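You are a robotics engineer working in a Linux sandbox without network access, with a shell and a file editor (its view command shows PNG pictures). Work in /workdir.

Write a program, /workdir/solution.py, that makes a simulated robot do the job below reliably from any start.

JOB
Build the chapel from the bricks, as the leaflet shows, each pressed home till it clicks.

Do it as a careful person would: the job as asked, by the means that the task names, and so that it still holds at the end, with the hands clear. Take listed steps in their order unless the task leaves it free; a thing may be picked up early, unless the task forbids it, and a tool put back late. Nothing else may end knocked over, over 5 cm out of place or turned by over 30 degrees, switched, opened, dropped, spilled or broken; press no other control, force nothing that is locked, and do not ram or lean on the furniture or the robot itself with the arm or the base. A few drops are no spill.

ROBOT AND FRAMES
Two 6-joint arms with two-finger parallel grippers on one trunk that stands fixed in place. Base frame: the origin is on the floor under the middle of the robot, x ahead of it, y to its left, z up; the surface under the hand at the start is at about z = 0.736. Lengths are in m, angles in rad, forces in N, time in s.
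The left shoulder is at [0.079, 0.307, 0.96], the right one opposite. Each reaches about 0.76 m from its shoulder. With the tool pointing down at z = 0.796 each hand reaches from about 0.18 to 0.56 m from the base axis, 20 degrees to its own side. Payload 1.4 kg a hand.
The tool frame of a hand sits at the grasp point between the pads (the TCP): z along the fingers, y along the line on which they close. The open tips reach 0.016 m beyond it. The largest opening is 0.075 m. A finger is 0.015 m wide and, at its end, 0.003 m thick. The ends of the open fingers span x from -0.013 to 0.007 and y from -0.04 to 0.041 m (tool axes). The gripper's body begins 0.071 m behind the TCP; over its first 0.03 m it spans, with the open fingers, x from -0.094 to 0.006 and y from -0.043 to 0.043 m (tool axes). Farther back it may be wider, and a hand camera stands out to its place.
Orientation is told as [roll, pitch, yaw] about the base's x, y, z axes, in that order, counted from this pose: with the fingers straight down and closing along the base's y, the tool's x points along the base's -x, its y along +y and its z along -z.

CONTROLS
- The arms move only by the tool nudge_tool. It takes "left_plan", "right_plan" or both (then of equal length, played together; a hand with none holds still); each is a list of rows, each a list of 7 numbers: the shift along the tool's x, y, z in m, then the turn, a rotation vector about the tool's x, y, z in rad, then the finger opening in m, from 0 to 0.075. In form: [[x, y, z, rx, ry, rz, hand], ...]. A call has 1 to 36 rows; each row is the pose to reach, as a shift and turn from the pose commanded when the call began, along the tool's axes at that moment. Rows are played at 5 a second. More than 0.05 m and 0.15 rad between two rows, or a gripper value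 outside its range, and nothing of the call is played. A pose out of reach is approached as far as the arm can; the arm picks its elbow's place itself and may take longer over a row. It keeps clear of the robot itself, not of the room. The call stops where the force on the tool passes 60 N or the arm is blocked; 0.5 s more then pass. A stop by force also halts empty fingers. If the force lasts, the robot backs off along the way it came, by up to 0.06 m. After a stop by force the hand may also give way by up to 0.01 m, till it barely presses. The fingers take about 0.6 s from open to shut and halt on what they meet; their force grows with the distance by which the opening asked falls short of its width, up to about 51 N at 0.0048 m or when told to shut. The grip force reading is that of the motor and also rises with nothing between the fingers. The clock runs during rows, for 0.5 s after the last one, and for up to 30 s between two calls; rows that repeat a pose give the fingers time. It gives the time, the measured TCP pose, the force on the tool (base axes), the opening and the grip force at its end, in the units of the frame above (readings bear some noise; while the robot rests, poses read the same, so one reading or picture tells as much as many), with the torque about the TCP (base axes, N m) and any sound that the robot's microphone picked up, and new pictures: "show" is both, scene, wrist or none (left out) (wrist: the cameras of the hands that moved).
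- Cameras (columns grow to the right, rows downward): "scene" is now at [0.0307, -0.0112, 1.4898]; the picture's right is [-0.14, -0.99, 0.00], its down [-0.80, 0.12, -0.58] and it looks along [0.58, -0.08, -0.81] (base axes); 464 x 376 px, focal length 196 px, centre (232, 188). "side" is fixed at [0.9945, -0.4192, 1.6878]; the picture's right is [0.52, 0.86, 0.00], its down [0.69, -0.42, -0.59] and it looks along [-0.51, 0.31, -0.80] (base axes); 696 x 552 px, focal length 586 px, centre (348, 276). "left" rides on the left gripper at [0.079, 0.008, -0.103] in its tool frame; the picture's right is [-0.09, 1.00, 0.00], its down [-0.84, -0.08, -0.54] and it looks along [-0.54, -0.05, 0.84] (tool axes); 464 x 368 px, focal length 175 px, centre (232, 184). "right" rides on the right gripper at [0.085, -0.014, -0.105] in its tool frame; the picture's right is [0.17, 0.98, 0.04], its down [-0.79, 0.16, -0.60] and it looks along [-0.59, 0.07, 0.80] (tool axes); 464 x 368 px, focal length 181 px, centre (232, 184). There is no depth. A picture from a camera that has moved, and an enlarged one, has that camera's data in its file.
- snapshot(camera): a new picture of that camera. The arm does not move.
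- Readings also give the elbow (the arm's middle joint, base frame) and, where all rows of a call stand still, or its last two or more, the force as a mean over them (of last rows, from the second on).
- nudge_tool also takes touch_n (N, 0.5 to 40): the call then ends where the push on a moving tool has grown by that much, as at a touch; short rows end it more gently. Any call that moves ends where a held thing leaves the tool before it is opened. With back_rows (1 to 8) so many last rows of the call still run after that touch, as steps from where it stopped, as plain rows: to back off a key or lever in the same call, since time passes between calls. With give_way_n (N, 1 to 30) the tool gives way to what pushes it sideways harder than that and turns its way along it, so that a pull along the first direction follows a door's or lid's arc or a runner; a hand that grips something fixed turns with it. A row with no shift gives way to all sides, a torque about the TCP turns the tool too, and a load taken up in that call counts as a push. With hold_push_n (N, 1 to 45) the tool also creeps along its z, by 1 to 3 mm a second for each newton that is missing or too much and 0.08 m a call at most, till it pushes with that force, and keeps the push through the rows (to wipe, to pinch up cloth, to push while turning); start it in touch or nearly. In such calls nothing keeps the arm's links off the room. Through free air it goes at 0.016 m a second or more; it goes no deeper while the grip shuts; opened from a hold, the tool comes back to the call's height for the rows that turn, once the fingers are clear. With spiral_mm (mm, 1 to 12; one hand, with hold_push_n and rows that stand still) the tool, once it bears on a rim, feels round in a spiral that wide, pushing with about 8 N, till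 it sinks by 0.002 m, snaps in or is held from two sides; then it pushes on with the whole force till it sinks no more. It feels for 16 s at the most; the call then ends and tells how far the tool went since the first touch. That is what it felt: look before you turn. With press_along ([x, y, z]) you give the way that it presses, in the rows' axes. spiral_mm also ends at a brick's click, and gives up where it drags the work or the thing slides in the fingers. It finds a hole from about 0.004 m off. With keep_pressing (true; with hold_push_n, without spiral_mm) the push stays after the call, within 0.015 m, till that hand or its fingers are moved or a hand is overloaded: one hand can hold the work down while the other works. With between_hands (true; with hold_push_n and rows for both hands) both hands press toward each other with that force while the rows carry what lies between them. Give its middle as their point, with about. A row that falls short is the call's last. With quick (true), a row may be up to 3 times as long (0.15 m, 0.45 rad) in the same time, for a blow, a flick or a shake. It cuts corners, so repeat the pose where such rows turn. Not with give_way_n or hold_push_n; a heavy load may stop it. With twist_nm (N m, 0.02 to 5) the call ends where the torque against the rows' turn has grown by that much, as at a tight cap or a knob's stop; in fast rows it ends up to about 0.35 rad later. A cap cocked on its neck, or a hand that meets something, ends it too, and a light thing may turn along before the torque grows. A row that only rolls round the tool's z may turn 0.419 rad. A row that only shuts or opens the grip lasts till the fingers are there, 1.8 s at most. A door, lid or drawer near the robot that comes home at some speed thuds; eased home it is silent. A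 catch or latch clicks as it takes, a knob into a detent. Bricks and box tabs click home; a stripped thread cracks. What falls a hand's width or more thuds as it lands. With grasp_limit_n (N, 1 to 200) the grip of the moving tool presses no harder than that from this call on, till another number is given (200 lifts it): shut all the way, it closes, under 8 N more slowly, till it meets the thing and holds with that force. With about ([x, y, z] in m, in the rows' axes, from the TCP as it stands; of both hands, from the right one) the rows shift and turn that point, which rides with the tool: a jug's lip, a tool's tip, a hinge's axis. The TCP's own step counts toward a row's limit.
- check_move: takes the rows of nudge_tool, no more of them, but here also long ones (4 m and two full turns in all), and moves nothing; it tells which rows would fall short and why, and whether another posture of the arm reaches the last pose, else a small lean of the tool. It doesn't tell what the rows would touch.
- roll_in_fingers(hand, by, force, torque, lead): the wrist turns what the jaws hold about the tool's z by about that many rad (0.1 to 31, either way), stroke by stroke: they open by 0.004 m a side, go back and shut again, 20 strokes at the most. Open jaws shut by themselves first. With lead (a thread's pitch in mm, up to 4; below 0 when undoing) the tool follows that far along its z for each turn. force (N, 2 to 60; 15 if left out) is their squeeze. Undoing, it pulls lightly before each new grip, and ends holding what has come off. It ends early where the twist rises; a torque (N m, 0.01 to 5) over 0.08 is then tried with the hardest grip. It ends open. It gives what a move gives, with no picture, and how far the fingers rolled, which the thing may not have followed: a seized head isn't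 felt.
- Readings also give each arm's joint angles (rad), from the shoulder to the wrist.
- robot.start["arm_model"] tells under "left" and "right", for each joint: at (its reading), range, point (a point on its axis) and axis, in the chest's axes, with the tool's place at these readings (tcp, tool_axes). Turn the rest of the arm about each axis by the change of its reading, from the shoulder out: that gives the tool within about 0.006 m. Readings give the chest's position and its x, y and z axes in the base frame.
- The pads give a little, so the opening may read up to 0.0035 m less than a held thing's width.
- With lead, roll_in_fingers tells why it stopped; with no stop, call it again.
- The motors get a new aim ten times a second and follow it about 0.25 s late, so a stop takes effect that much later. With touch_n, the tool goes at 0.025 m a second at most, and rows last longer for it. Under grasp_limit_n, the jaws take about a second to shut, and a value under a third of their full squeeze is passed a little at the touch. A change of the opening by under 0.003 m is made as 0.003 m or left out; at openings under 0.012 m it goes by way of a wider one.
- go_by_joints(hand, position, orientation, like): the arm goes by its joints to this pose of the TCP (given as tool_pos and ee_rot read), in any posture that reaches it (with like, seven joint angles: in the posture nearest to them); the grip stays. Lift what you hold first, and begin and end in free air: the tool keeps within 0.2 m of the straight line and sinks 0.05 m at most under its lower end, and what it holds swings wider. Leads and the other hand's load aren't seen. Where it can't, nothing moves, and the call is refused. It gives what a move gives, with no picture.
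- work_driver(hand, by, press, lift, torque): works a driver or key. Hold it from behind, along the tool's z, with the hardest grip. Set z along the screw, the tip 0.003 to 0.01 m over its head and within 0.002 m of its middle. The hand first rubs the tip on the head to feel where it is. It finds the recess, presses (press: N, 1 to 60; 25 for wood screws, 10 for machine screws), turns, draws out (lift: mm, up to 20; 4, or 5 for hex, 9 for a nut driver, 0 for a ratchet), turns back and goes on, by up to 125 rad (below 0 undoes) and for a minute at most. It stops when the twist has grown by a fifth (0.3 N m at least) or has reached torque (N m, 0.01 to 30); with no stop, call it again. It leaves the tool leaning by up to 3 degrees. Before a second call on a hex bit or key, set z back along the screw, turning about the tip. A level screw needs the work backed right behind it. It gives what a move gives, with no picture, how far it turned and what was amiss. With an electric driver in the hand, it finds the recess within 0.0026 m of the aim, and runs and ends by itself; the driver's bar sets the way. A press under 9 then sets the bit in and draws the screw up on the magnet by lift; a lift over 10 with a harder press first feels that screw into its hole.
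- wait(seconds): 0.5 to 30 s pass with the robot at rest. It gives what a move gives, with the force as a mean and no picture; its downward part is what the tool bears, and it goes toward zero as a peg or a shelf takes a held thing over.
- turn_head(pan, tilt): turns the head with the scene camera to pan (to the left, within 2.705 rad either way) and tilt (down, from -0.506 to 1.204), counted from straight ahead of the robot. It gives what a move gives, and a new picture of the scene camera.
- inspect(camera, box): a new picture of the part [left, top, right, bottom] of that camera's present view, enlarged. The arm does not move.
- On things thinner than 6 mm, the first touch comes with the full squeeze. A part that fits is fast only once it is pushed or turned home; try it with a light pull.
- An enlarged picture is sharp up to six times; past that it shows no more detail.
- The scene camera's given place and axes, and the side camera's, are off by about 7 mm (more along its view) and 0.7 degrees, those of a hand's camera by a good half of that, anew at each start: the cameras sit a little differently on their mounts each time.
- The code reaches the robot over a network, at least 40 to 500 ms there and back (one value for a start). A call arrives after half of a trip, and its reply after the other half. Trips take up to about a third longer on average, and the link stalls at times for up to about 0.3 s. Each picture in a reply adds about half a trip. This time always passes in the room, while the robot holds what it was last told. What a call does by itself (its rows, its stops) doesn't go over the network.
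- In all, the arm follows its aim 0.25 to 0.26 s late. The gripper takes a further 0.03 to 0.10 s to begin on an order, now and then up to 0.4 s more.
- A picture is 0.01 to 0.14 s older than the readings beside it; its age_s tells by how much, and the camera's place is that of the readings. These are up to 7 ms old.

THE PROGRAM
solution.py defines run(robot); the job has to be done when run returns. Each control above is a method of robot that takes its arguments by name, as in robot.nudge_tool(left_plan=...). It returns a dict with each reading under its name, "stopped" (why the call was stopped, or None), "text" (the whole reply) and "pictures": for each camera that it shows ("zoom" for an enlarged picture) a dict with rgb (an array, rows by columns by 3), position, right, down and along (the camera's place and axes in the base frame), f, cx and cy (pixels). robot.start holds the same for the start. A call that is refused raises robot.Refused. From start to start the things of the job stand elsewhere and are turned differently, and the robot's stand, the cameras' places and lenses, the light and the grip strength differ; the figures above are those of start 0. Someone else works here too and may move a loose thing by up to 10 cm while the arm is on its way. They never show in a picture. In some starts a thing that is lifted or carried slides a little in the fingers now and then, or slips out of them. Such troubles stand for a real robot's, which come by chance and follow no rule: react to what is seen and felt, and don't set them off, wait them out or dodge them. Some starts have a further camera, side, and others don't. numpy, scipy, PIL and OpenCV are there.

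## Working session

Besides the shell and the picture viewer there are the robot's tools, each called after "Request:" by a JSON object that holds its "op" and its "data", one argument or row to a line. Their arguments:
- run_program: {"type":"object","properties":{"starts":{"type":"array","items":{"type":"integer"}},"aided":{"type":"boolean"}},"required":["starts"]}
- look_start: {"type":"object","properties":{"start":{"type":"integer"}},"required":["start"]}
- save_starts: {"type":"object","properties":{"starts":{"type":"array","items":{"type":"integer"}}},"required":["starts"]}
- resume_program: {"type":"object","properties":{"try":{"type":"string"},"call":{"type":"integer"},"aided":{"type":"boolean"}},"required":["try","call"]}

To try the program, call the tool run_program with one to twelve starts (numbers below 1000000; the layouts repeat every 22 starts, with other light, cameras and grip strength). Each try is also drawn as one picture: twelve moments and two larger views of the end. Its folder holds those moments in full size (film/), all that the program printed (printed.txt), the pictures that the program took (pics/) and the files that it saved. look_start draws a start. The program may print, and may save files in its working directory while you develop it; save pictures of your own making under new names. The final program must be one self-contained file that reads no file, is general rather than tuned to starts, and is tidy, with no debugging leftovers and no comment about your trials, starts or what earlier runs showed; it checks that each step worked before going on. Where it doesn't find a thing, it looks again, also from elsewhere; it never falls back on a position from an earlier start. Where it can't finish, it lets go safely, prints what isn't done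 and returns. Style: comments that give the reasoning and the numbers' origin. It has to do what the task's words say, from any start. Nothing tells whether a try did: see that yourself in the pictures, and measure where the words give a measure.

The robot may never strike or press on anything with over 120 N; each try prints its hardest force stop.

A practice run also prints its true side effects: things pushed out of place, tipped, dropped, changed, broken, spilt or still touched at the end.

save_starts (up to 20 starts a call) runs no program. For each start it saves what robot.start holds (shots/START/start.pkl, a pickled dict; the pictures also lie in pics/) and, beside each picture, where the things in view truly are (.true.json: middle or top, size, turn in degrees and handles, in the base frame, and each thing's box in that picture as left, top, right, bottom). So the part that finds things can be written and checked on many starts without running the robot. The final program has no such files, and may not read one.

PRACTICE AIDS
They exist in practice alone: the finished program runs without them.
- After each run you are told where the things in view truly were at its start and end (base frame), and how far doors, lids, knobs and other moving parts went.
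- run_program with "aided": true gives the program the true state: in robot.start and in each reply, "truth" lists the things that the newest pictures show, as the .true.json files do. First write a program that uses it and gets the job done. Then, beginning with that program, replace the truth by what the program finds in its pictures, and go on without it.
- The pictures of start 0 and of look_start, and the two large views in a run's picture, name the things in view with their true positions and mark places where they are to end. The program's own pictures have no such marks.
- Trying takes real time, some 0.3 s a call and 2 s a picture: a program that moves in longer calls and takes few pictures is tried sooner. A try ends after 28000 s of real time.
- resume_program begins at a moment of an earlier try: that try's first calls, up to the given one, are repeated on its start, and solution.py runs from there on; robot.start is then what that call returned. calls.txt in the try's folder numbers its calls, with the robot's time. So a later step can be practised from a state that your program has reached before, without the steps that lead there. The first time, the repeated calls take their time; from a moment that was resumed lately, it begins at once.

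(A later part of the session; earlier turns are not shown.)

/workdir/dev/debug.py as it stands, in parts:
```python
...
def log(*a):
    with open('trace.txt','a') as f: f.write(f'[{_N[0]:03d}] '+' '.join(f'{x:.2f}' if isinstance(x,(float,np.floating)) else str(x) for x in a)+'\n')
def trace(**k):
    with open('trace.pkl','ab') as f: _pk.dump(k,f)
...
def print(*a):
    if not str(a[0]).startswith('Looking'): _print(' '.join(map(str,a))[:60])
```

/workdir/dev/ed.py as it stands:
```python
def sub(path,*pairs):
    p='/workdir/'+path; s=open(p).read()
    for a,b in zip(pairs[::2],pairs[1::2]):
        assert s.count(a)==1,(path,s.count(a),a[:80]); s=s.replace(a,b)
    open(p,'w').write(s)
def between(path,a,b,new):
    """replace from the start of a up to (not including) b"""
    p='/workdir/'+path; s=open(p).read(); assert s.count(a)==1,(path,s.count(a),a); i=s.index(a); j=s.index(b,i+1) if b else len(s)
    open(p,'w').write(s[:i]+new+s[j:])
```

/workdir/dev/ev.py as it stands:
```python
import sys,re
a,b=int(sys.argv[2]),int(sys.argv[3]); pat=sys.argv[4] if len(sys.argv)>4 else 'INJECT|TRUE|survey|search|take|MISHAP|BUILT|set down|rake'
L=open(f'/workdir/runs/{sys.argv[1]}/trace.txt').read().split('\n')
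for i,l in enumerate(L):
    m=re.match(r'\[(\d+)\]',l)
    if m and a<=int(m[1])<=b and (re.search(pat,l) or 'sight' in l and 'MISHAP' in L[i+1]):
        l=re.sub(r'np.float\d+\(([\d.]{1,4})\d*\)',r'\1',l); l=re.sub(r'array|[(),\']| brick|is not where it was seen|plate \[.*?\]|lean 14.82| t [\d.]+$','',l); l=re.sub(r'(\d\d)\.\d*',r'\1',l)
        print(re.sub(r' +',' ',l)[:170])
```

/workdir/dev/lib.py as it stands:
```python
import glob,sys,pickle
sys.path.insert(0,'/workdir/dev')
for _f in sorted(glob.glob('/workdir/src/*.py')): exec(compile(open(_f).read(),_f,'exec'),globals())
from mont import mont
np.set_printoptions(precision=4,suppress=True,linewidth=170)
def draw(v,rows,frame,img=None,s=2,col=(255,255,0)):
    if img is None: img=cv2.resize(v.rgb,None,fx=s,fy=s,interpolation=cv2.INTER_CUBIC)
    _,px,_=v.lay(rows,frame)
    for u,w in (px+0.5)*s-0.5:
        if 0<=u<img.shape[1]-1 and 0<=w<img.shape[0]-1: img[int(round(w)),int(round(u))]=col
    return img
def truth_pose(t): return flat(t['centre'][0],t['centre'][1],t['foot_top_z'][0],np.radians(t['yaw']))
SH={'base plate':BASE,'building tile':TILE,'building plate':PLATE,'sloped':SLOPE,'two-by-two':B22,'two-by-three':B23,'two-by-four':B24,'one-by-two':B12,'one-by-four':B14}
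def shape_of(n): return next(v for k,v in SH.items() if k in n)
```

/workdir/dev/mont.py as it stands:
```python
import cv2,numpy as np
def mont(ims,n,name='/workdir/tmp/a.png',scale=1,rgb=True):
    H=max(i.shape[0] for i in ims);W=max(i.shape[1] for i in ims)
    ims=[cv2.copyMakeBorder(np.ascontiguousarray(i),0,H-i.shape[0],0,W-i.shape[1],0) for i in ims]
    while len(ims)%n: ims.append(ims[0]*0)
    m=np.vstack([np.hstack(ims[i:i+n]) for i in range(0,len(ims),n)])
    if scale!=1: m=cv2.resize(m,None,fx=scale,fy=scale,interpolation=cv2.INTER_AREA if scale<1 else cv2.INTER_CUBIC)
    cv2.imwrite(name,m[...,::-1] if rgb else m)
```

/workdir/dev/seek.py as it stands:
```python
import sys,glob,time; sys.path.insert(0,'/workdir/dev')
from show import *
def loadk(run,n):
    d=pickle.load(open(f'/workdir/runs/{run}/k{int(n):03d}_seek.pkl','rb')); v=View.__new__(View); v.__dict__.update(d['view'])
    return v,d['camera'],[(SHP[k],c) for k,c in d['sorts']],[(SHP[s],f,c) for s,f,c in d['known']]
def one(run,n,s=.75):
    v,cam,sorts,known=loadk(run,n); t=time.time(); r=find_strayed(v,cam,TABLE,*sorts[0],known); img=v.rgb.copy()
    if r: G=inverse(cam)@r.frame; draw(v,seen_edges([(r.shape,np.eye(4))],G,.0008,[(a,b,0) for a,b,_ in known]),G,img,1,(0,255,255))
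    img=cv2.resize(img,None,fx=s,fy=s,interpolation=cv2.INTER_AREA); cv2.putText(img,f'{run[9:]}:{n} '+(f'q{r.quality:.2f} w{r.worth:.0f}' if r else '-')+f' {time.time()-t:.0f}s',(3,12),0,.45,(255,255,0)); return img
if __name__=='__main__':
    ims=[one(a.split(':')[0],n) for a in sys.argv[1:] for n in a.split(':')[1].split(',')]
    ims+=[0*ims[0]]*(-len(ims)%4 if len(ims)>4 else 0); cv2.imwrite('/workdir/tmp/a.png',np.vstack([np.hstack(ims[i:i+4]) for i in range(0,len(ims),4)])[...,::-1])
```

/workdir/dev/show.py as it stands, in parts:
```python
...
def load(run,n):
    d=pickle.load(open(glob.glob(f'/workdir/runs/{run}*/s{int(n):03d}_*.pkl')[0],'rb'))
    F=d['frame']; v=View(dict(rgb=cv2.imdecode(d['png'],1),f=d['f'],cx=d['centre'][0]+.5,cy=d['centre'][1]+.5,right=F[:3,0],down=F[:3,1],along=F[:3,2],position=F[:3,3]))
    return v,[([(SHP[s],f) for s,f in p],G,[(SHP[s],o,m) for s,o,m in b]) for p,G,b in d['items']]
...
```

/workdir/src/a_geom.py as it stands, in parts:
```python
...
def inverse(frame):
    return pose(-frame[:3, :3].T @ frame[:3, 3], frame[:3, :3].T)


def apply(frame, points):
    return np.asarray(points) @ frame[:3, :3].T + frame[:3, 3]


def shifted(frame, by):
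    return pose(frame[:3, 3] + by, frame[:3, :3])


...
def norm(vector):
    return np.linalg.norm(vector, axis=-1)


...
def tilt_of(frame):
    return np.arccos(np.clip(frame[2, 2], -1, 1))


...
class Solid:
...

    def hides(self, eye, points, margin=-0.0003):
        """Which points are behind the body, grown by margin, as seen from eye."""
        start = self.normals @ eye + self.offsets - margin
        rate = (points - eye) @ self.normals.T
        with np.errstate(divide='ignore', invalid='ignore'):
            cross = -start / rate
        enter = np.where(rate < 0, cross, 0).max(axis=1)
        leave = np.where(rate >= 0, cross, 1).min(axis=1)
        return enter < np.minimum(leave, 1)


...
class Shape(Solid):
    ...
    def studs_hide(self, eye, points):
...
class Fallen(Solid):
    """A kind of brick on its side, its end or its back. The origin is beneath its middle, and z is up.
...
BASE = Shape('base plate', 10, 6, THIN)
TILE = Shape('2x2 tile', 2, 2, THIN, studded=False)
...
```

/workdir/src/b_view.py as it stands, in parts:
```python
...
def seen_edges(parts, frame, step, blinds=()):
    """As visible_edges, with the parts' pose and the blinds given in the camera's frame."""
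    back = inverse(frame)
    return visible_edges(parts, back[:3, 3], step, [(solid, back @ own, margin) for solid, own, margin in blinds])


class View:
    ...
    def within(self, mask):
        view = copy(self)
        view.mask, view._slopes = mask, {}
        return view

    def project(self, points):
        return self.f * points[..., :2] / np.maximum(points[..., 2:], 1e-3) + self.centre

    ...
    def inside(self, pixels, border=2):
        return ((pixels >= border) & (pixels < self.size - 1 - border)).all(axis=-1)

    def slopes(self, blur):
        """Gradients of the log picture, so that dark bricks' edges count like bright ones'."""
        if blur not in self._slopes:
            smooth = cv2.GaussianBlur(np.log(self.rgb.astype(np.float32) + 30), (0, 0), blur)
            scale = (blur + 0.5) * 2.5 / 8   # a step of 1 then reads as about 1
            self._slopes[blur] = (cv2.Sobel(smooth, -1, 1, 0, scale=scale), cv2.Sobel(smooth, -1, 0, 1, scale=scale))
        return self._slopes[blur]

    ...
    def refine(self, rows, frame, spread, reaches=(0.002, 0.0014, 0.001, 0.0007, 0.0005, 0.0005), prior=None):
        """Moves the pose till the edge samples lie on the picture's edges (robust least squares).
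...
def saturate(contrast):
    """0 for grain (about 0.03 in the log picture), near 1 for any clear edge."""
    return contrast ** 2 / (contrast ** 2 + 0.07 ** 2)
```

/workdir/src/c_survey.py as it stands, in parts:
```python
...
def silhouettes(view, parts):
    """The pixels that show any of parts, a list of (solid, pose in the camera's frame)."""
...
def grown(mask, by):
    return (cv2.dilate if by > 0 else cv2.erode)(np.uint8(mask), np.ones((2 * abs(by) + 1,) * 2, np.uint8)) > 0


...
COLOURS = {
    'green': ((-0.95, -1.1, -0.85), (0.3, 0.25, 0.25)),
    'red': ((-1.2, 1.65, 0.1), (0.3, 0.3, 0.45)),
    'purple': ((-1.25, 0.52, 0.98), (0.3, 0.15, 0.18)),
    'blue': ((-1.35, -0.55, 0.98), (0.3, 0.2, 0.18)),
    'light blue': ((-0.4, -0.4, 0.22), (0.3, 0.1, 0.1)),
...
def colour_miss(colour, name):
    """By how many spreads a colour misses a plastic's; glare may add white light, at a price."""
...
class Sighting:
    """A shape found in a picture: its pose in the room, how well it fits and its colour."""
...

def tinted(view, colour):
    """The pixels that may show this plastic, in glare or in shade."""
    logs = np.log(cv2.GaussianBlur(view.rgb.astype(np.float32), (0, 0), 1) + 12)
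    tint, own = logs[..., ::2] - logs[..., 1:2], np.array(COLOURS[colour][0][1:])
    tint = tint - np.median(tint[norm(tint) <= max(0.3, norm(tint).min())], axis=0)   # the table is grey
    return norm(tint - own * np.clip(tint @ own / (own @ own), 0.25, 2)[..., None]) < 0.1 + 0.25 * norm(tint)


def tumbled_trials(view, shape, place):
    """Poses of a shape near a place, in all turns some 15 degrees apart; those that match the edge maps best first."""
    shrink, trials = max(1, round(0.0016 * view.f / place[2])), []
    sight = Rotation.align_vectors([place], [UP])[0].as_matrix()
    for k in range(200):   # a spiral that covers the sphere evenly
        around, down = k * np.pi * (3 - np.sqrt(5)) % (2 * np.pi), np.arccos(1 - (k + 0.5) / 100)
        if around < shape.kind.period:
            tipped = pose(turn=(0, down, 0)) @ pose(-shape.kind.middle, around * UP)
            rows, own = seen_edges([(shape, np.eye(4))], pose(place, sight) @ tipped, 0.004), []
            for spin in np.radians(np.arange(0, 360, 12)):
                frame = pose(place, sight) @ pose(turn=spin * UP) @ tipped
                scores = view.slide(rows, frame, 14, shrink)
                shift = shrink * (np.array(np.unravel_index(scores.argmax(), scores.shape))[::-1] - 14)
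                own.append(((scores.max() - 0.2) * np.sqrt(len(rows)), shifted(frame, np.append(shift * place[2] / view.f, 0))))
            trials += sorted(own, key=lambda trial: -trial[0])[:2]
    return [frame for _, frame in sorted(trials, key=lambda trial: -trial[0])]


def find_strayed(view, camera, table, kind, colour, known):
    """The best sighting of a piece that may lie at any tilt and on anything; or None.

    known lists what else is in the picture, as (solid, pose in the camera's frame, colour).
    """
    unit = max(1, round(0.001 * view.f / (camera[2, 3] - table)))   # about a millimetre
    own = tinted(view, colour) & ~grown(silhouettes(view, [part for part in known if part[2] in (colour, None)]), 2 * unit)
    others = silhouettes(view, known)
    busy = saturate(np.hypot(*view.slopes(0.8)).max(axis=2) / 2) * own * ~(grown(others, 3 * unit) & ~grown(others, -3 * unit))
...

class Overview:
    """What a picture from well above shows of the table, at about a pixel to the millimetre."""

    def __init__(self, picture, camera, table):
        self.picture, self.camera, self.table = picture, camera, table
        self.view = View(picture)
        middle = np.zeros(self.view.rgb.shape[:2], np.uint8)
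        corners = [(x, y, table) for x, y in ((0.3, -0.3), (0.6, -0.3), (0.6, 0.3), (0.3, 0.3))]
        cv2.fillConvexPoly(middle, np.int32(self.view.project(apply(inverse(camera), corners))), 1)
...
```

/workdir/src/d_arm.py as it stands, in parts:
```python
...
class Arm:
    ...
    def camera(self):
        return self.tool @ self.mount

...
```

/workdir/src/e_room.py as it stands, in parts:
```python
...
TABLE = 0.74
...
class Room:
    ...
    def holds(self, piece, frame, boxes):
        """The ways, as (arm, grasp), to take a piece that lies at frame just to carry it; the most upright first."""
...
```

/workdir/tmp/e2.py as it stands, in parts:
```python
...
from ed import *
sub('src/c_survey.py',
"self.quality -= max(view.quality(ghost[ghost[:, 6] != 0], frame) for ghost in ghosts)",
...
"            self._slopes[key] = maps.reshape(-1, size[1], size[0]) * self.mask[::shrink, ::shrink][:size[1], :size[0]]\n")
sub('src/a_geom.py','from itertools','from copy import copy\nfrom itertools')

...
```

```bash
cd /workdir && python3 dev/ev.py 034_start24 410 520 | head -60; echo; grep -h "stayed\|audit" runs/034_*/trace.txt | awk '/stayed/{print $3,$4}' | sort -k2 -n | head -8 | tr '\n' ';'; echo; grep -h "audit" runs/034_*/trace.txt | cut -c7- | awk '{n=NF; print}' | python3 -c "
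import sys,re
o=[]
for l in sys.stdin:
    v=eval(l[l.index('['):]); b=int(l.split()[1])
    if len(v)>1: o.append((v[-1]-max(v[:-1]),b))
print(sorted(o)[:25],len(o))"
```

```text
[410] MISHAP the chapel has shifted out of reach
[411] survey 8 missing [red 2x3 sloped] fallen [] leftovers [[0.17 -0.01 0.75] [0.49 -0.13 0.75] [0.52 0.4 0.75]]
[411] TRUE red two-by-three slope [-784 -215 255] tilt 6 [241 270]
[411] TRUE red two-by-three slope [-29 16 89] tilt 28 [ 68 111]
[411] TRUE red two-by-two buildin [ -4. -134 5.] tilt 0 [ 0. 10]
[411] set down red 2x3 sloped [360 220]
[413] survey 9 missing [red 2x3 sloped] fallen [] leftovers [[0.17 -0.01 0.75] [0.52 0.4 0.75] [0.49 -0.13 0.75] [0.35 0.19 0.75]]
[413] TRUE red two-by-three slope [-370 -24 12] tilt 0 [ 0. 23]
[413] TRUE red two-by-three slope [-29 16 89] tilt 28 [ 68 111]
[413] TRUE red two-by-two buildin [ -4. -134 5.] tilt 0 [ 0. 10]
[414] search left 0 red 2x3 sloped None
[415] search right 0 red 2x3 sloped None
[416] search right 1.30 red 2x3 sloped None
[417] search left 0.80 red 2x3 sloped 0.77 53 [ 2.7 189 23 68 10 162]
[417] rake left red 2x3 sloped [ 604 -131] [-63 101 0. ]
[417] sight red 2x3 sloped 0.21 [-12 -13 22 1.4 1.7 1.4]
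[418] MISHAP the red 2x3 sloped 
[419] survey 9 missing [red 2x3 sloped] fallen [] leftovers [[0.17 -0.01 0.75] [0.49 -0.13 0.75] [0.52 0.4 0.75] [0.35 0.19 0.75]]
[419] TRUE red two-by-three slope [-370 -24 12] tilt 0 [ 0. 23]
[419] TRUE red two-by-three slope [-29 16 89] tilt 28 [ 68 111]
[419] TRUE red two-by-two buildin [ -4. -134 5.] tilt 0 [ 0. 10]
[420] search left 0 red 2x3 sloped None
[421] search right 0 red 2x3 sloped None
[422] search right 1.30 red 2x3 sloped None
[423] search left 0.80 red 2x3 sloped 0.76 54 [ 2. 191 23 68 10 163]
[423] rake left red 2x3 sloped [ 607 -130] [-64 101 0. ]
[423] sight red 2x3 sloped 0.20 [-14 -16 18 2.2 0.5 -0.1]
[424] MISHAP the red 2x3 sloped 
[425] survey 9 missing [red 2x3 sloped] fallen [] leftovers [[0.17 -0.01 0.75] [0.49 -0.13 0.75] [0.52 0.4 0.75] [0.35 0.19 0.75] [0.43 0.13 0.75]]
[425] TRUE red two-by-three slope [-370 -24 12] tilt 0 [ 0. 23]
[425] TRUE red two-by-three slope [-29 16 89] tilt 28 [ 68 111]
[425] TRUE red two-by-two buildin [ -4. -134 5.] tilt 0 [ 0. 10]
[426] search left 0 red 2x3 sloped None
[427] search right 0 red 2x3 sloped None
[428] search right 1.30 red 2x3 sloped None
[429] search left 0.80 red 2x3 sloped None
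[430] search right -0.80 red 2x3 sloped None
[431] search left 0 red 2x3 sloped None
[432] search right 0 red 2x3 sloped None
[433] search left -1.30 red 2x3 sloped None
[434] search right 1.30 red 2x3 sloped None
[435] search left 0.80 red 2x3 sloped None
[436] search right -0.80 red 2x3 sloped None
[437] search left 0 red 2x3 sloped None
[438] search right 0 red 2x3 sloped None
[439] search right 1.30 red 2x3 sloped None
[440] search left 0.80 red 2x3 sloped 0.75 75 [118 379 41 164 24 -5.4]
[440] take left red 2x3 sloped [356 219 ] 
[443] set down red 2x3 sloped [300 100]
[445] take left light blue 2x2 [538 92] 
[448] set down light blue 2x2 [400 20]
[450] take left yellow 1x2 [439 141] 
[453] set down yellow 1x2 [300 0.]
[455] take left yellow 1x2 [494 213] 
[458] set down yellow 1x2 [380 80]
[460] rake right yellow 1x4 [ 437 -232] [-50 -61 0. ]
[460] sight yellow 1x4 0.54 [-0.7 0.3 -1.3 -0.1 -0.4 0.4]
[461] MISHAP the yellow 1x4 
[462] survey 9 missing [yellow 1x4] fallen [2x3 sloped[ 0 -155]] leftovers [[0.17 -0.01 0.75] [0.42 -0.24 0.75] [0.52 0.4 0.75] [0.49 -0.13 0.75]]
[462] TRUE yellow one-by-two bric [ 96 -120 12] tilt 0 [ 0. 23]

0.91 83.04;0.94 94.77;0.90 96.89;0.94 97.53;0.95 98.93;0.91 100.41;0.92 105.45;0.95 109.31;
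[(11, 5), (53, 10), (55, 10), (56, 10), (56, 10), (56, 10), (56, 10), (56, 10), (57, 10), (57, 10), (57, 10), (57, 10), (86, 1), (92, 5), (99, 1), (103, 10), (104, 5), (105, 5), (105, 10), (106, 1), (106, 5), (107, 10), (117, 10), (125, 2), (131, 2)] 83
```

```bash
cd /workdir && python3 dev/ev.py 034_start24 461 700 'take|MISHAP|BUILT|set down|rake' | head -30; python3 dev/show.py 0.9 034_start24:461,443 ; python3 - <<'E'
import sys; sys.path.insert(0,'dev')
from lib import *
a=cv2.imread('tmp/a.png')
p=pickle.load(open('runs/034_start24/k462_survey.pkl','rb')); im=p['rgb'][...,::-1]; print(im.shape)
im=cv2.resize(im[:,350:1500],None,fx=a.shape[1]/1150,fy=a.shape[1]/1150,interpolation=cv2.INTER_AREA)
cv2.imwrite('tmp/a.png',np.vstack([a,im[:,:a.shape[1]]]))
E
```

```text
[461] MISHAP the yellow 1x4 
[463] take right yellow 1x4 [ 397 -153] 
[463] sight yellow 1x4 0.43 [-10 4.5 -7.6 -0.8 2.4 -12]
[464] MISHAP the yellow 1x4 
[466] take left yellow 1x4 [ 396 -152] 
[466] sight yellow 1x4 0.47 [-10 17 1.1 -1.5 0.1 14]
[467] MISHAP the yellow 1x4 
[469] take left yellow 1x4 [ 396 -133] lean -40
[469] sight yellow 1x4 0.53 [ 3.2 8.7 14 -1. -1.8 -1.2]
[470] MISHAP the yellow 1x4 
[472] take right yellow 1x4 [ 397 -151] lean 25
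[472] sight yellow 1x4 0.40 [-4.6 17 8.5 0.3 -0.3 -5.2]
[473] MISHAP the yellow 1x4 
[475] take right yellow 1x4 [ 397 -135] 
[475] sight yellow 1x4 0.50 [ 21 -15 6.7 -0.6 2.4 10]
[476] MISHAP the yellow 1x4 
[478] take left yellow 1x4 [ 396 -134] 
[478] sight yellow 1x4 0.45 [-14 -10 -18 -1.5 6. -10 ]
[479] MISHAP the yellow 1x4 
[481] take left yellow 1x4 [ 395 -133] 
[481] sight yellow 1x4 0.44 [ 16 -13 -1.8 -1.3 1. -7.9]
[482] MISHAP the yellow 1x4 
(742, 1831, 3)
```

View /workdir/tmp/a.png

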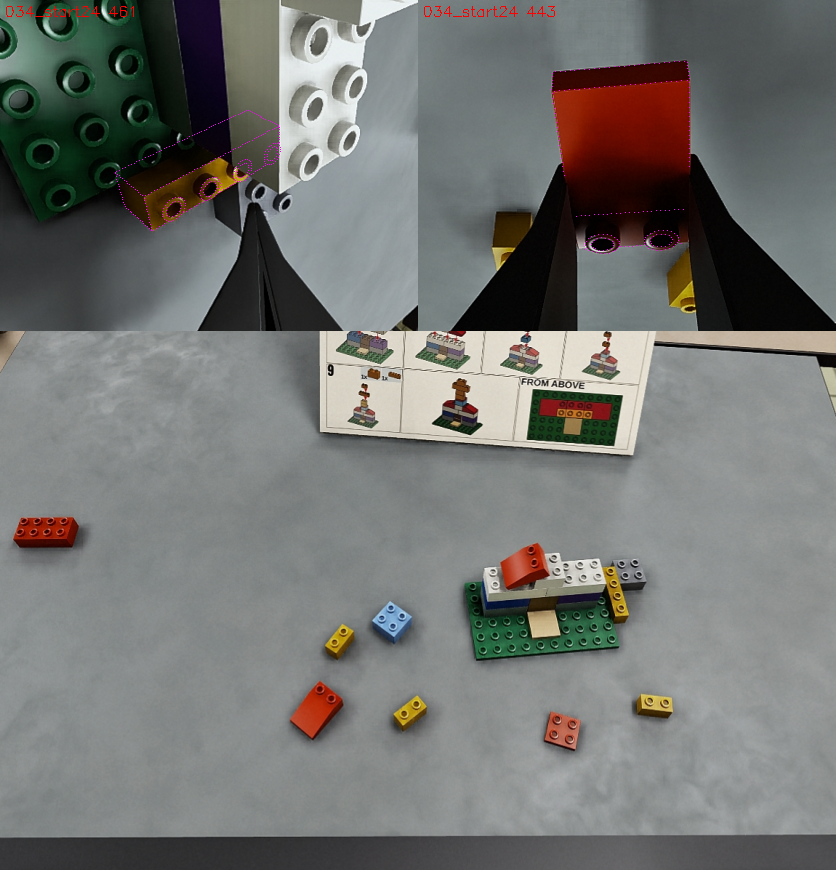

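```bash
cd /workdir && cat > dev/seekeval.py <<'E'
import sys,re,os; sys.path.insert(0,'/workdir/dev')
from seek import *
from multiprocessing import Pool
def cases(pat):
    out=[]
    for run in sorted(glob.glob(f'/workdir/runs/{pat}_start*')):
        if not os.path.exists(run+'/trace.txt'): continue
        T=[];ep=None
        for l in open(run+'/trace.txt'):
            if re.match(r'\[\d+\] survey',l): T=[]; ep=int(l[1:l.index(']')])
            m=re.match(r'\[\d+\] TRUE (.*?) \[(.*?)\] tilt (\S+)',l)
            if m: T.append((m[1],np.array(m[2].split(),float),float(m[3]) if m[3]!='None' else 0))
            m=re.match(r'\[(\d+)\]\s+search',l)
            if m and T and os.path.exists(f'{run}/k{m[1]}_seek.pkl') and not (out and out[-1][:1]+out[-1][2:3]==(os.path.basename(run),int(m[1]))): out.append((os.path.basename(run),ep,int(m[1]),list(T)))
    return out
def job(c):
    run,ep,n,T=c; v,cam,sorts,known=loadk(run,n); t=time.process_time(); r=find_strayed(v,cam,TABLE,*sorts[0],known); t=time.process_time()-t
    if not r: return sorts[0][1]+' '+sorts[0][0].name[:7],'-',t,None
    P=cam@next(f for s,f,c in known if s is BASE); mid=apply(inverse(P)@r.frame,r.shape.middle)*1000
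    nm,c,tilt=min(T,key=lambda t:norm(t[1]-mid)); d=norm(c-mid); dt=abs(np.degrees(tilt_of(r.frame))-tilt)
    ok=d<14+.04*norm(c) and dt<14
    return sorts[0][1]+' '+sorts[0][0].name[:7],f'{"+" if ok else "X"}{r.quality*100:.0f}/{r.worth:.0f}'+('' if ok else f'(d{d:.0f},t{dt:.0f})'),t,ok
if __name__=='__main__':
    C=cases(sys.argv[1]); E={}
    C=[c for c in C if E.setdefault(c[:2],[]).append(1) or len(E[c[:2]])<=6]
    C=[c for c in C if not (c[0]=='034_start24' and c[1]>414)]
    with Pool(2) as p: R=p.map(job,C,1)
    last=None
    for c,r in zip(C,R):
        if c[:2]!=last: print(f'\n{c[0][:3]}_{c[0][9:]}:{c[2]} {r[0]}:',end=''); last=c[:2]
        print('',r[1],end='')
    print('\ngood',sum(r[3]==True for r in R),'bad',sum(r[3]==False for r in R),'n',len(R),'time',np.mean([r[2] for r in R]))
E
time python3 dev/seekeval.py '03[1-4]'
```

```text
034_15:70 brown 2x2 bri: +94/143
034_15:108 grey 2x3 bri: +84/140
034_15:142 blue 2x3 bri: +95/180
034_15:146 blue 2x3 bri: +93/144
034_15:309 red 2x2 pla: - - - - - -
034_15:327 red 2x2 pla: - - - - - -
034_15:345 red 2x2 pla: - - - - - -
034_15:363 red 2x2 pla: - - - - - -
034_15:381 red 2x2 pla: - - - - - -
034_15:399 red 2x2 pla: - - - - - -
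034_15:417 red 2x2 pla: - - - - - -
034_15:435 red 2x2 pla: - - - - - -
034_15:453 red 2x2 pla: - - - - - -
034_15:471 red 2x2 pla: - - - - - -
034_15:489 red 2x2 pla: - - - - - -
034_24:52 beige 2x2 til: +100/74
034_24:55 beige 2x2 til: +100/74
034_24:80 brown 2x2 bri: +91/87
034_24:134 brown 2x2 bri: X82/40(d166,t134)
034_24:137 brown 2x2 bri: X83/28(d170,t42)
034_24:140 brown 2x2 bri: X79/38(d173,t41)
034_24:143 brown 2x2 bri: X81/39(d168,t47)
034_24:146 brown 2x2 bri: X73/31(d168,t134)
034_24:149 brown 2x2 bri: - - - - - -
034_24:196 blue 2x3 bri: - - X81/68(d20,t79)
034_24:201 blue 2x3 bri: +91/163
034_24:227 purple 2x3 bri: +91/185
034_24:309 red 2x3 slo: - - - - - -
034_24:332 red 2x3 slo: - - - - - -
034_24:360 red 2x3 slo: - - - - - -
034_24:414 red 2x3 slo: - - - X78/54(d188,t18)
034_32:110 grey 2x3 bri: +97/199
034_32:156 blue 2x3 bri: +93/196
034_32:270 red 2x3 slo: +80/91
034_32:273 red 2x3 slo: X76/77(d38,t53)
034_32:276 red 2x3 slo: X73/55(d27,t67)
034_32:279 red 2x3 slo: - +89/113
034_32:311 light blue 2x2 bri: - - X74/45(d25,t97)
034_32:316 light blue 2x2 bri: - - X75/58(d15,t89)
034_32:322 light blue 2x2 bri: - - X74/55(d25,t90)
034_32:327 light blue 2x2 bri: - - X72/65(d28,t93)
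034_32:332 light blue 2x2 bri: - - X74/53(d38,t82)
034_32:337 light blue 2x2 bri: - - X76/61(d14,t89)
034_32:343 light blue 2x2 bri: - - X80/51(d26,t99)
034_32:348 light blue 2x2 bri: - - X74/59(d14,t89)
034_9:51 beige 2x2 til: +92/68
034_9:90 brown 2x2 bri: +93/139
034_9:111 grey 2x3 bri: +92/103
034_9:142 grey 2x3 bri: - +94/164
034_9:170 brown 2x2 bri: X79/85(d41,t105)
034_9:173 brown 2x2 bri: X78/75(d38,t108)
034_9:176 brown 2x2 bri: X77/74(d39,t109)
034_9:179 brown 2x2 bri: X76/66(d39,t103)
034_9:182 brown 2x2 bri: X78/76(d38,t110)
034_9:185 brown 2x2 bri: X78/76(d38,t109)
034_9:188 brown 2x2 bri: X82/93(d39,t70)
034_9:191 brown 2x2 bri: X77/76(d38,t111)
034_9:194 brown 2x2 bri: X76/72(d38,t109)
034_9:197 brown 2x2 bri: X74/61(d36,t75)
034_9:200 brown 2x2 bri: X80/81(d39,t109)
034_9:204 brown 2x2 bri: X77/70(d43,t86)
034_9:207 brown 2x2 bri: X74/72(d37,t63)
034_9:210 brown 2x2 bri: X78/76(d38,t110)
034_9:213 brown 2x2 bri: X81/91(d39,t70)
034_9:216 brown 2x2 bri: X79/79(d38,t110)
good 17 bad 33 n 163 time 1.8546884051901849
real	2m33.446s
user	5m2.637s
sys	0m0.591s
```

```bash
cd /workdir && python3 dev/seek.py 034_start15:309,311 034_start24:134,196,309,310,312 034_start32:273,311,312,313 034_start9:170; grep -h "TRUE" runs/034_start32/trace.txt | grep "^\[310\]"; grep -h "TRUE" runs/034_start24/trace.txt | grep "^\[133\]\|^\[195\]\|^\[308\]";  grep -h "TRUE" runs/034_start15/trace.txt | grep "^\[308\]"
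```

```text
[310] TRUE light blue two-by-two  [  21. -148.   12.] tilt 0 [ 0. 23.]
[133] TRUE brown two-by-two brick [ 0. 16. 18.] tilt 0 [ 6. 30.]
[133] TRUE brown two-by-two brick [ 34. 229.  16.] tilt 90 [ 0. 31.]
[195] TRUE blue two-by-three bric [-33.  26.  48.] tilt 32 [25. 70.]
[308] TRUE red two-by-three slope [-402.   66.   12.] tilt 0 [ 0. 23.]
[308] TRUE red two-by-three slope [-34.  17.  86.] tilt 32 [ 64. 109.]
[308] TRUE red two-by-two buildin [152. -75.   5.] tilt 0 [ 0. 10.]
[308] TRUE red two-by-three slope [-40.  16.  76.] tilt 0 [64. 87.]
[308] TRUE red two-by-three slope [39. 16. 75.] tilt 0 [64. 87.]
[308] TRUE red two-by-two buildin [-1. 51. 10.] tilt 22 [ 0. 21.]
```

View /workdir/tmp/a.png

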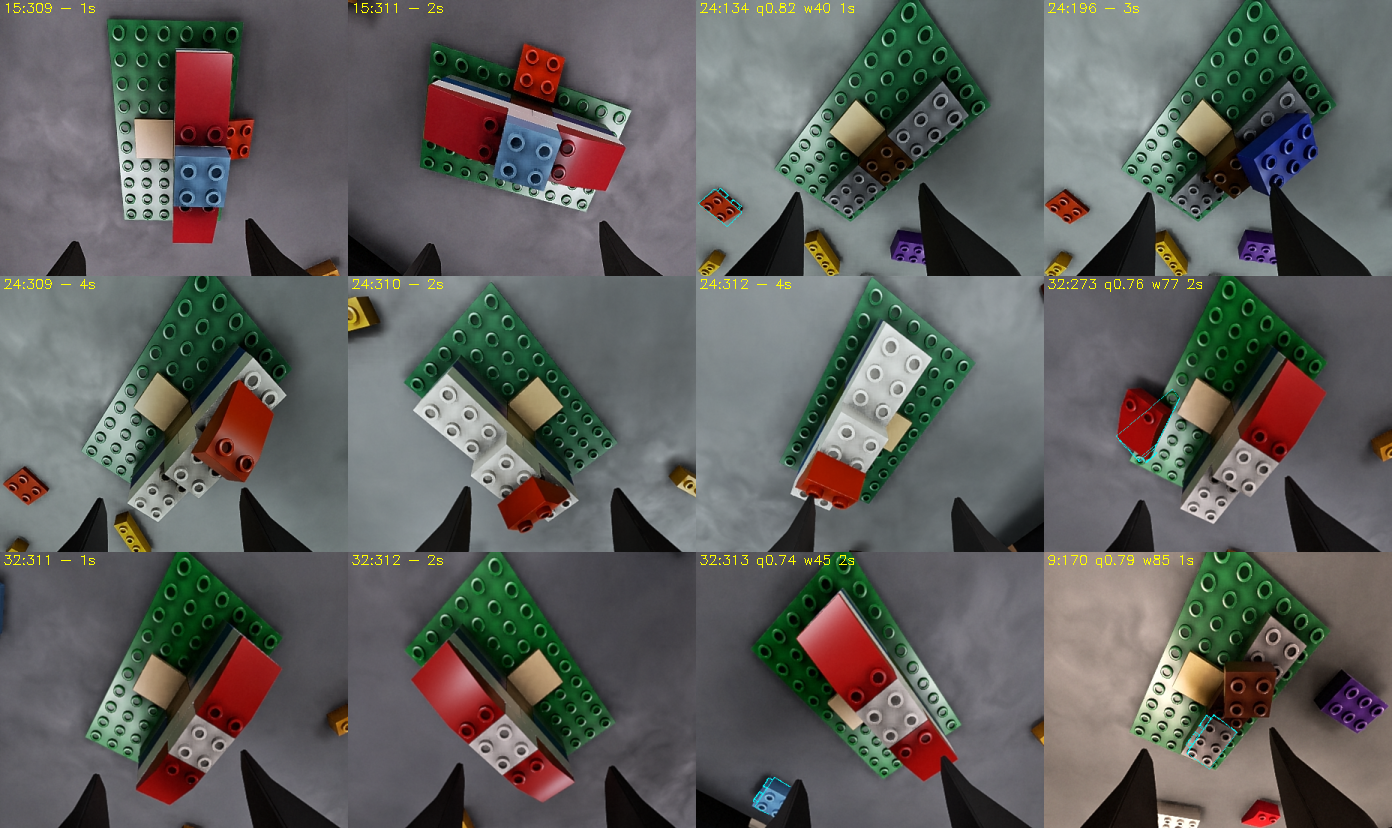

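```bash
cd /workdir && cp -r src tmp/src_034 && python3 - <<'E'
import sys; sys.path.insert(0,'dev')
from ed import *
between('src/c_survey.py','def tinted(','def tumbled_trials','''def tinted(view, colour):
    """The pixels that may show this plastic, in glare or in shade."""
    logs = np.log(cv2.GaussianBlur(view.rgb.astype(np.float32), (0, 0), 1) + 30)
    tint, own = logs[..., ::2] - logs[..., 1:2], np.array(COLOURS[colour][0][1:])
    tint = tint - np.median(tint[norm(tint) <= max(0.3, norm(tint).min())], axis=0)   # the table is grey
    return norm(tint - own * np.clip(tint @ own / (own @ own), 0.25, 2)[..., None]) < 0.08 + 0.4 * norm(tint)


''')
between('src/c_survey.py','def find_strayed(','class Overview','''def resting_places(view, camera, table, pixel, known):
    """Where on the line of sight through a pixel a brick's middle would be if it lay on something, or against it."""
    ray, places = np.outer(np.arange(0.06, 0.6, 0.002), view.ray(pixel)), []
    for margin in (0, 0.012, 0.024):
        blocked = np.any([solid.hides(inverse(frame)[:3, 3], apply(inverse(frame), ray), margin) for solid, frame, _ in known]
                         + [apply(camera, ray)[:, 2] < table + 0.012], axis=0)
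        place = ray[blocked.argmax() - 1]
        if not places or place[2] < 0.92 * places[-1][2]:
            places.append(place)
    return places


def find_strayed(view, camera, table, kind, colour, known, fingers):
    """The best sighting of a piece that may lie at any tilt and on anything; or None.

    known lists the other things in the picture, as (solid, pose in the camera's frame, colour).
    """
    unit = max(1, round(0.001 * view.f / (camera[2, 3] - table)))   # about a millimetre
    own = tinted(view, colour) & ~grown(silhouettes(view, fingers), 2 * unit)
    # It is sought where edges in its colour crowd; those on known things that have much that colour count for less.
    busy = saturate(np.hypot(*view.slopes(0.8)).max(axis=2) / 2) * own
    for part in known:
        shown = silhouettes(view, [part])
        if own[shown].sum() > 0.6 * shown.sum():
            busy = np.minimum(busy, 1 - 0.6 * grown(shown, 2 * unit))
    busy = cv2.GaussianBlur(busy, (0, 0), 12 * unit)
    masked, shape = view.within(grown(own, 2 * unit)), Fallen(kind, (0, 0, 0))
    blinds = fingers + [(solid, frame, -0.002) for solid, frame, _ in known]
    core = shape.middle + 0.4 * (shape.corners - shape.middle)
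    sightings, enough = [], 0.35 * busy.max()
    for _ in range(4):
        pixel = np.array(np.unravel_index(busy.argmax(), busy.shape))[::-1]
        if busy.max() <= enough:
            break
        cv2.circle(busy, pixel.tolist(), 26 * unit, 0, -1)
        for frame in sum((tumbled_trials(masked, shape, place)[:24] for place in resting_places(view, camera, table, pixel, known)), []):
            for reaches in ((0.004, 0.003, 0.0025, 0.002), (0.002, 0.0015, 0.0012, 0.001)):
                frame = view.refine(seen_edges([(shape, np.eye(4))], frame, 0.0015, fingers), frame, [0.01] * 3 + [0.2] * 3, reaches)
            rows, shown = seen_edges([(shape, np.eye(4))], frame, 0.0015, blinds), silhouettes(view, [(shape, frame)])
            sunk = (apply(camera @ frame, shape.corners)[:, 2].min() < table - 0.007
                    or any(solid.holds(apply(inverse(other) @ frame, core)).sum() > 2 for solid, other, _ in known))
            if len(rows) > 50 and own[shown].sum() > 0.6 * shown.sum() and not sunk:
                frame = view.refine(rows, frame, [0.01] * 3 + [0.2] * 3, (0.001, 0.0007))
                sightings.append(Sighting(view, camera, shape, frame, rows))
    sightings = [seen for seen in sightings if seen.quality > 0.72 and colour_miss(seen.colour, colour) < 7]
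    return max(sightings, key=lambda seen: seen.worth, default=None)


''')
sub('src/a_geom.py','''    def hides(self, eye, points, margin=-0.0003):''','''    def holds(self, points):
        return (points @ self.normals.T + self.offsets < 0).all(axis=1)

    def hides(self, eye, points, margin=-0.0003):''')
sub('dev/seek.py',"r=find_strayed(v,cam,TABLE,*sorts[0],known)","r=fs(v,cam,sorts,known)","def one(","def fs(v,cam,sorts,known): return find_strayed(v,cam,TABLE,*sorts[0],[k for k in known if k[2]],[(a,b,.001) for a,b,c in known if not c])\ndef one(")
sub('dev/seekeval.py',"r=find_strayed(v,cam,TABLE,*sorts[0],known)","r=fs(v,cam,sorts,known)","    C=[c for c in C if not (c[0]=='034_start24' and c[1]>414)]","    C=[c for c in C if not any(c[0]==r and a<c[1]<b for r,a,b in(('034_start24',414,999),('034_start24',137,150),('034_start15',330,999),('034_start32',316,999),('034_start9',173,999)))]")
E
time python3 dev/seekeval.py '034'
```

```text
034_15:70 brown 2x2 bri: +94/143
034_15:108 grey 2x3 bri: +84/140
034_15:142 blue 2x3 bri: +95/180
034_15:146 blue 2x3 bri: +93/144
034_15:309 red 2x2 pla: X73/65(d36,t106) - +96/133 +95/106 - -
034_15:327 red 2x2 pla: X72/60(d16,t51) - +96/135 +95/105 X73/62(d28,t105) -
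034_24:52 beige 2x2 til: X75/36(d78,t94)
034_24:55 beige 2x2 til: X91/40(d151,t61)
034_24:80 brown 2x2 bri: +91/108
034_24:134 brown 2x2 bri: X76/64(d27,t62)
034_24:137 brown 2x2 bri: X75/62(d68,t111)
034_24:196 blue 2x3 bri: +91/165 +90/133 X86/92(d31,t63)
034_24:201 blue 2x3 bri: +91/159
034_24:227 purple 2x3 bri: +91/185
034_24:309 red 2x3 slo: +94/118 +96/101 - - X72/45(d80,t20) +94/108
034_24:332 red 2x3 slo: +94/111 +96/101 +82/92 - - +94/108
034_24:360 red 2x3 slo: +93/118 +95/98 +93/120 - +95/120 +96/106
034_24:414 red 2x3 slo: X75/70(d245,t3) +94/110 - +90/109
034_32:110 grey 2x3 bri: +97/199
034_32:156 blue 2x3 bri: +93/197
034_32:270 red 2x3 slo: +91/127
034_32:273 red 2x3 slo: +92/129
034_32:276 red 2x3 slo: +91/127
034_32:279 red 2x3 slo: +91/127 +89/113
034_32:311 light blue 2x2 bri: - - X73/39(d16,t90)
034_32:316 light blue 2x2 bri: - - X75/55(d17,t89)
034_9:51 beige 2x2 til: +92/68
034_9:90 brown 2x2 bri: +93/139
034_9:111 grey 2x3 bri: +92/103
034_9:142 grey 2x3 bri: X87/119(d50,t66) +95/167
034_9:170 brown 2x2 bri: +94/138
034_9:173 brown 2x2 bri: +94/136
good 40 bad 13 n 68 time 10.49143185542647
real	6m2.210s
user	11m53.764s
sys	0m0.423s
```

```bash
cd /workdir && python3 - <<'E'
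import sys; sys.path.insert(0,'dev')
from ed import *
sub('src/c_survey.py','''            sunk = (apply(camera @ frame, shape.corners)[:, 2].min() < table - 0.007
                    or any(solid.holds(apply(inverse(other) @ frame, core)).sum() > 2 for solid, other, _ in known))
''','''            # It cannot lie within the table or another thing; but its distance may be overrated by some 4 %.
            nearest = shifted(frame, -0.04 * frame[:3, 3])
            sunk = (apply(camera @ nearest, shape.corners)[:, 2].min() < table - 0.002
                    or any(solid.holds(apply(inverse(other) @ nearest, core)).sum() > 2 for solid, other, _ in known))
''')
E
python3 dev/seek.py 034_start24:52,55,198 034_start9:142;  grep -h "TRUE" runs/034_start9/trace.txt | grep "^\[141\]"; python3 dev/ev.py 034_start24 48 60;  python3 dev/ev.py 034_start9 48 66
```

```text
[141] TRUE grey two-by-three bric [89. 14. 19.] tilt 16 [ 0. 37.]
[141] TRUE grey two-by-three bric [-40.  16.  18.] tilt 0 [ 6. 29.]
[050] INJECT 0 beige 2x2 tile
[050] MISHAP the beige 2x2 tile slipped out of the left hand
[051] survey 19 missing [beige 2x2 tile] fallen [] leftovers [[0.17 -0.01 0.75] [0.52 0.4 0.75] [0.43 0.26 0.75]]
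[051] TRUE beige two-by-two build [-24 -2. 14] tilt 0 [10 17]
[052] search left 0 beige 2x2 tile 0.99 73 [ -24 -0.8 8.1 7.4 16 -175]
[052] take left beige 2x2 tile [359 26] 
[052] sight beige 2x2 tile 0.99 [-1.8 1.6 4. 10 -4.6 0.4]
[053] MISHAP the beige 2x2 tile 
[054] survey 19 missing [beige 2x2 tile] fallen [] leftovers [[0.17 -0.01 0.75] [0.52 0.4 0.75] [0.43 0.26 0.75]]
[054] TRUE beige two-by-two build [-24 -2. 14] tilt 0 [10 17]
[055] search left 0 beige 2x2 tile 0.99 73 [-24 -1.7 8.9 8.4 -4.8 3.3]
[055] take left beige 2x2 tile [358 26] 
[060] set down beige 2x2 tile [420 160]
[049] INJECT 0 beige 2x2 tile
[049] MISHAP the beige 2x2 tile slipped out of the right hand
[050] survey 19 missing [beige 2x2 tile] fallen [] leftovers [[0.18 -0.29 0.75] [0.28 -0.05 0.75] [0.35 0.22 0.75] [0.41 0.31 0.75]]
[050] TRUE beige two-by-two build [ 11 -55 9.] tilt 20 [ 0. 18]
[051] search left 0 beige 2x2 tile 0.91 68 [ 10 -56 8.3 -3.2 -27 153]
[051] take right beige 2x2 tile [289 -52] 
[062] MISHAP the right hand does not settle on the beige 2x2 tile
[063] survey 20 missing [] fallen [] leftovers [[0.18 -0.29 0.75] [0.35 0.22 0.75] [0.41 0.31 0.75] [0.5 0.27 0.75]]
[063] take right beige 2x2 tile [291 -50] 
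[066] set down beige 2x2 tile [280 100]
```

View /workdir/tmp/a.png

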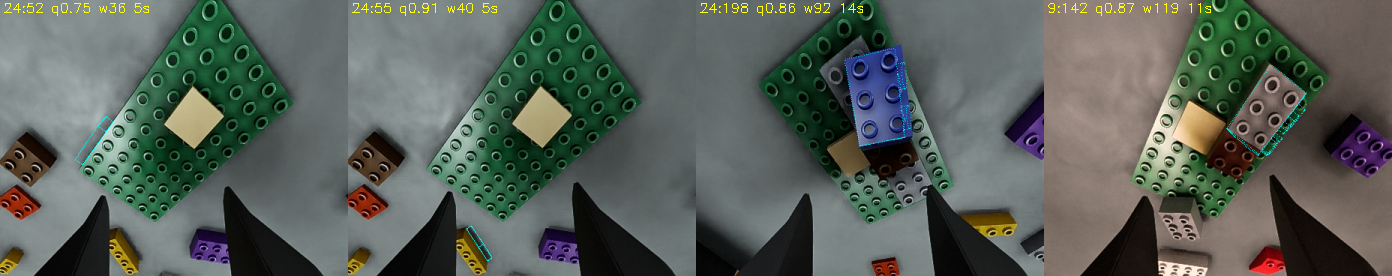

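```bash
cd /workdir && python3 - <<'E'
import sys; sys.path.insert(0,'dev')
from ed import *
sub('src/c_survey.py','''    return norm(tint - own * np.clip(tint @ own / (own @ own), 0.25, 2)[..., None]) < 0.08 + 0.4 * norm(tint)
''','''    strength = np.clip(tint @ own / (own @ own), np.clip(0.18 / norm(own), 0.25, 1), 2)
    return norm(tint - own * strength[..., None]) < 0.08 + 0.4 * norm(tint)


def blemish(view, kind, frame, blinds):
    """How much of a brick's plain faces, as far as they face the camera, shows edges."""
    eye, mixes, points = inverse(frame)[:3, 3], np.random.default_rng(0).dirichlet([0.5] * 4, 100), np.zeros((0, 3))
    for normal, face in zip(kind.normals, kind.faces):
        if normal @ eye > 0.45 * norm(eye) and -0.99 < normal[2] < 0.99 + (kind is TILE):
            points = np.vstack([points, (0.7 * mixes + 0.075) @ kind.corners[face[:4]]])
    points = apply(frame, points[~kind.studs_hide(eye, points)])
    for solid, own, _ in blinds:
        points = points[~solid.hides(inverse(own)[:3, 3], apply(inverse(own), points), 0.002)]
    pixels = view.project(points)
    u, v = pixels[view.inside(pixels)].round().astype(int).T
    return (np.hypot(*(slope[v, u] for slope in view.slopes(0.8))).max(axis=1) > 0.15).sum() / (len(u) + 10)
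''','''                sightings.append(Sighting(view, camera, shape, frame, rows))
    sightings = [seen for''','''                sightings.append(Sighting(view, camera, shape, frame, rows))
                sightings[-1].blemish = blemish(view, kind, frame, blinds)
    sightings = [seen for''',"busy = saturate(np.hypot(*view.slopes(0.8)).max(axis=2) / 2) * own\n","busy = saturate(np.hypot(*view.slopes(0.8)).max(axis=2) / 2) * grown(grown(own, -unit), 2 * unit)\n")
sub('dev/seekeval.py',"/{r.worth:.0f}'","/{r.worth:.0f}/b{getattr(r,\"blemish\",0)*100:.0f}'")
E
time python3 dev/seekeval.py '034'
```

```text
034_15:70 brown 2x2 bri: +94/143/b0
034_15:108 grey 2x3 bri: +84/140/b5
034_15:142 blue 2x3 bri: +95/180/b0
034_15:146 blue 2x3 bri: +93/144/b0
034_15:309 red 2x2 pla: X82/64/b57(d19,t75) - +96/133/b0 +95/106/b0 X79/66/b68(d19,t80) -
034_15:327 red 2x2 pla: X72/60/b50(d16,t51) - +96/135/b0 +95/104/b0 X78/64/b65(d19,t80) -
034_24:52 beige 2x2 til: X88/31/b62(d149,t15)
034_24:55 beige 2x2 til: X88/31/b61(d149,t14)
034_24:80 brown 2x2 bri: X72/30/b68(d155,t117)
034_24:134 brown 2x2 bri: X90/93/b0(d5,t21)
034_24:137 brown 2x2 bri: X73/64/b45(d38,t106)
034_24:196 blue 2x3 bri: +91/165/b1 +90/133/b0 +92/152/b0
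034_24:201 blue 2x3 bri: +91/159/b2
034_24:227 purple 2x3 bri: +91/185/b0
034_24:309 red 2x3 slo: +94/118/b10 +96/101/b0 X89/80/b60(d23,t52) - X72/45/b22(d80,t20) +94/108/b0
034_24:332 red 2x3 slo: +94/111/b11 +96/101/b0 +83/93/b0 - - +94/108/b0
034_24:360 red 2x3 slo: +93/118/b0 +95/98/b0 +93/120/b0 X80/76/b79(d24,t126) +95/120/b1 +96/106/b0
034_24:414 red 2x3 slo: X77/76/b87(d259,t5) +94/110/b0 - +93/100/b0
034_32:110 grey 2x3 bri: +97/199/b0
034_32:156 blue 2x3 bri: +93/197/b0
034_32:270 red 2x3 slo: +95/131/b0
034_32:273 red 2x3 slo: +95/132/b0
034_32:276 red 2x3 slo: +95/131/b0
034_32:279 red 2x3 slo: +95/131/b0 +89/113/b0
034_32:311 light blue 2x2 bri: - - X76/60/b53(d17,t90)
034_32:316 light blue 2x2 bri: - - X75/55/b58(d19,t89)
034_9:51 beige 2x2 til: +92/68/b0
034_9:90 brown 2x2 bri: +93/139/b0
034_9:111 grey 2x3 bri: +84/109/b0
034_9:142 grey 2x3 bri: +93/153/b0 +94/166/b0
034_9:170 brown 2x2 bri: +94/138/b0
034_9:173 brown 2x2 bri: +94/136/b0
good 41 bad 15 n 68 time 10.965559848823528
real	6m18.290s
user	12m26.017s
sys	0m0.421s
```

```bash
cd /workdir && python3 - <<'E'
import sys; sys.path.insert(0,'dev')
from ed import *
sub('src/c_survey.py','''                sightings[-1].blemish = blemish(view, kind, frame, blinds)
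''','','> 0.6 * shown.sum() and not sunk:','> 0.6 * shown.sum() and not sunk and blemish(view, kind, frame, blinds) < 0.2:')
E
cat > tmp/m1.py <<'E'
import sys; sys.path.insert(0,'/workdir/dev')
from seek import *
import lib
ims=[]
for run,n in [a.split(':') for a in sys.argv[1:]]:
    v,cam,sorts,known=loadk(run,n); P=[]; rp=lib.resting_places
    def spy(view,camera,table,pixel,known): r=rp(view,camera,table,pixel,known); P.append(pixel); print(pixel,[round(p[2],3) for p in r]); return r
    lib.resting_places=spy; ims.append(one(run,n)); lib.resting_places=rp
    m=np.uint8(v.rgb*(0.25+0.75*tinted(v,sorts[0][1])[...,None]))
    for p in P: cv2.circle(m,p.tolist(),8,(0,255,255),2)
    ims.append(cv2.resize(m,None,fx=.75,fy=.75,interpolation=cv2.INTER_AREA))
cv2.imwrite('/workdir/tmp/a.png',np.hstack(ims)[...,::-1])
E
python3 tmp/m1.py 034_start24:52 034_start24:80
```

```text
[ 15 214] [np.float64(0.204), np.float64(0.178)]
[  0 367] [np.float64(0.332), np.float64(0.3)]
[165 367] [np.float64(0.324), np.float64(0.292)]
[ 64 232] [np.float64(0.22), np.float64(0.198)]
[241 208] [np.float64(0.202), np.float64(0.176)]
[  0 266] [np.float64(0.24), np.float64(0.216)]
[209 167] [np.float64(0.184), np.float64(0.162)]
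```

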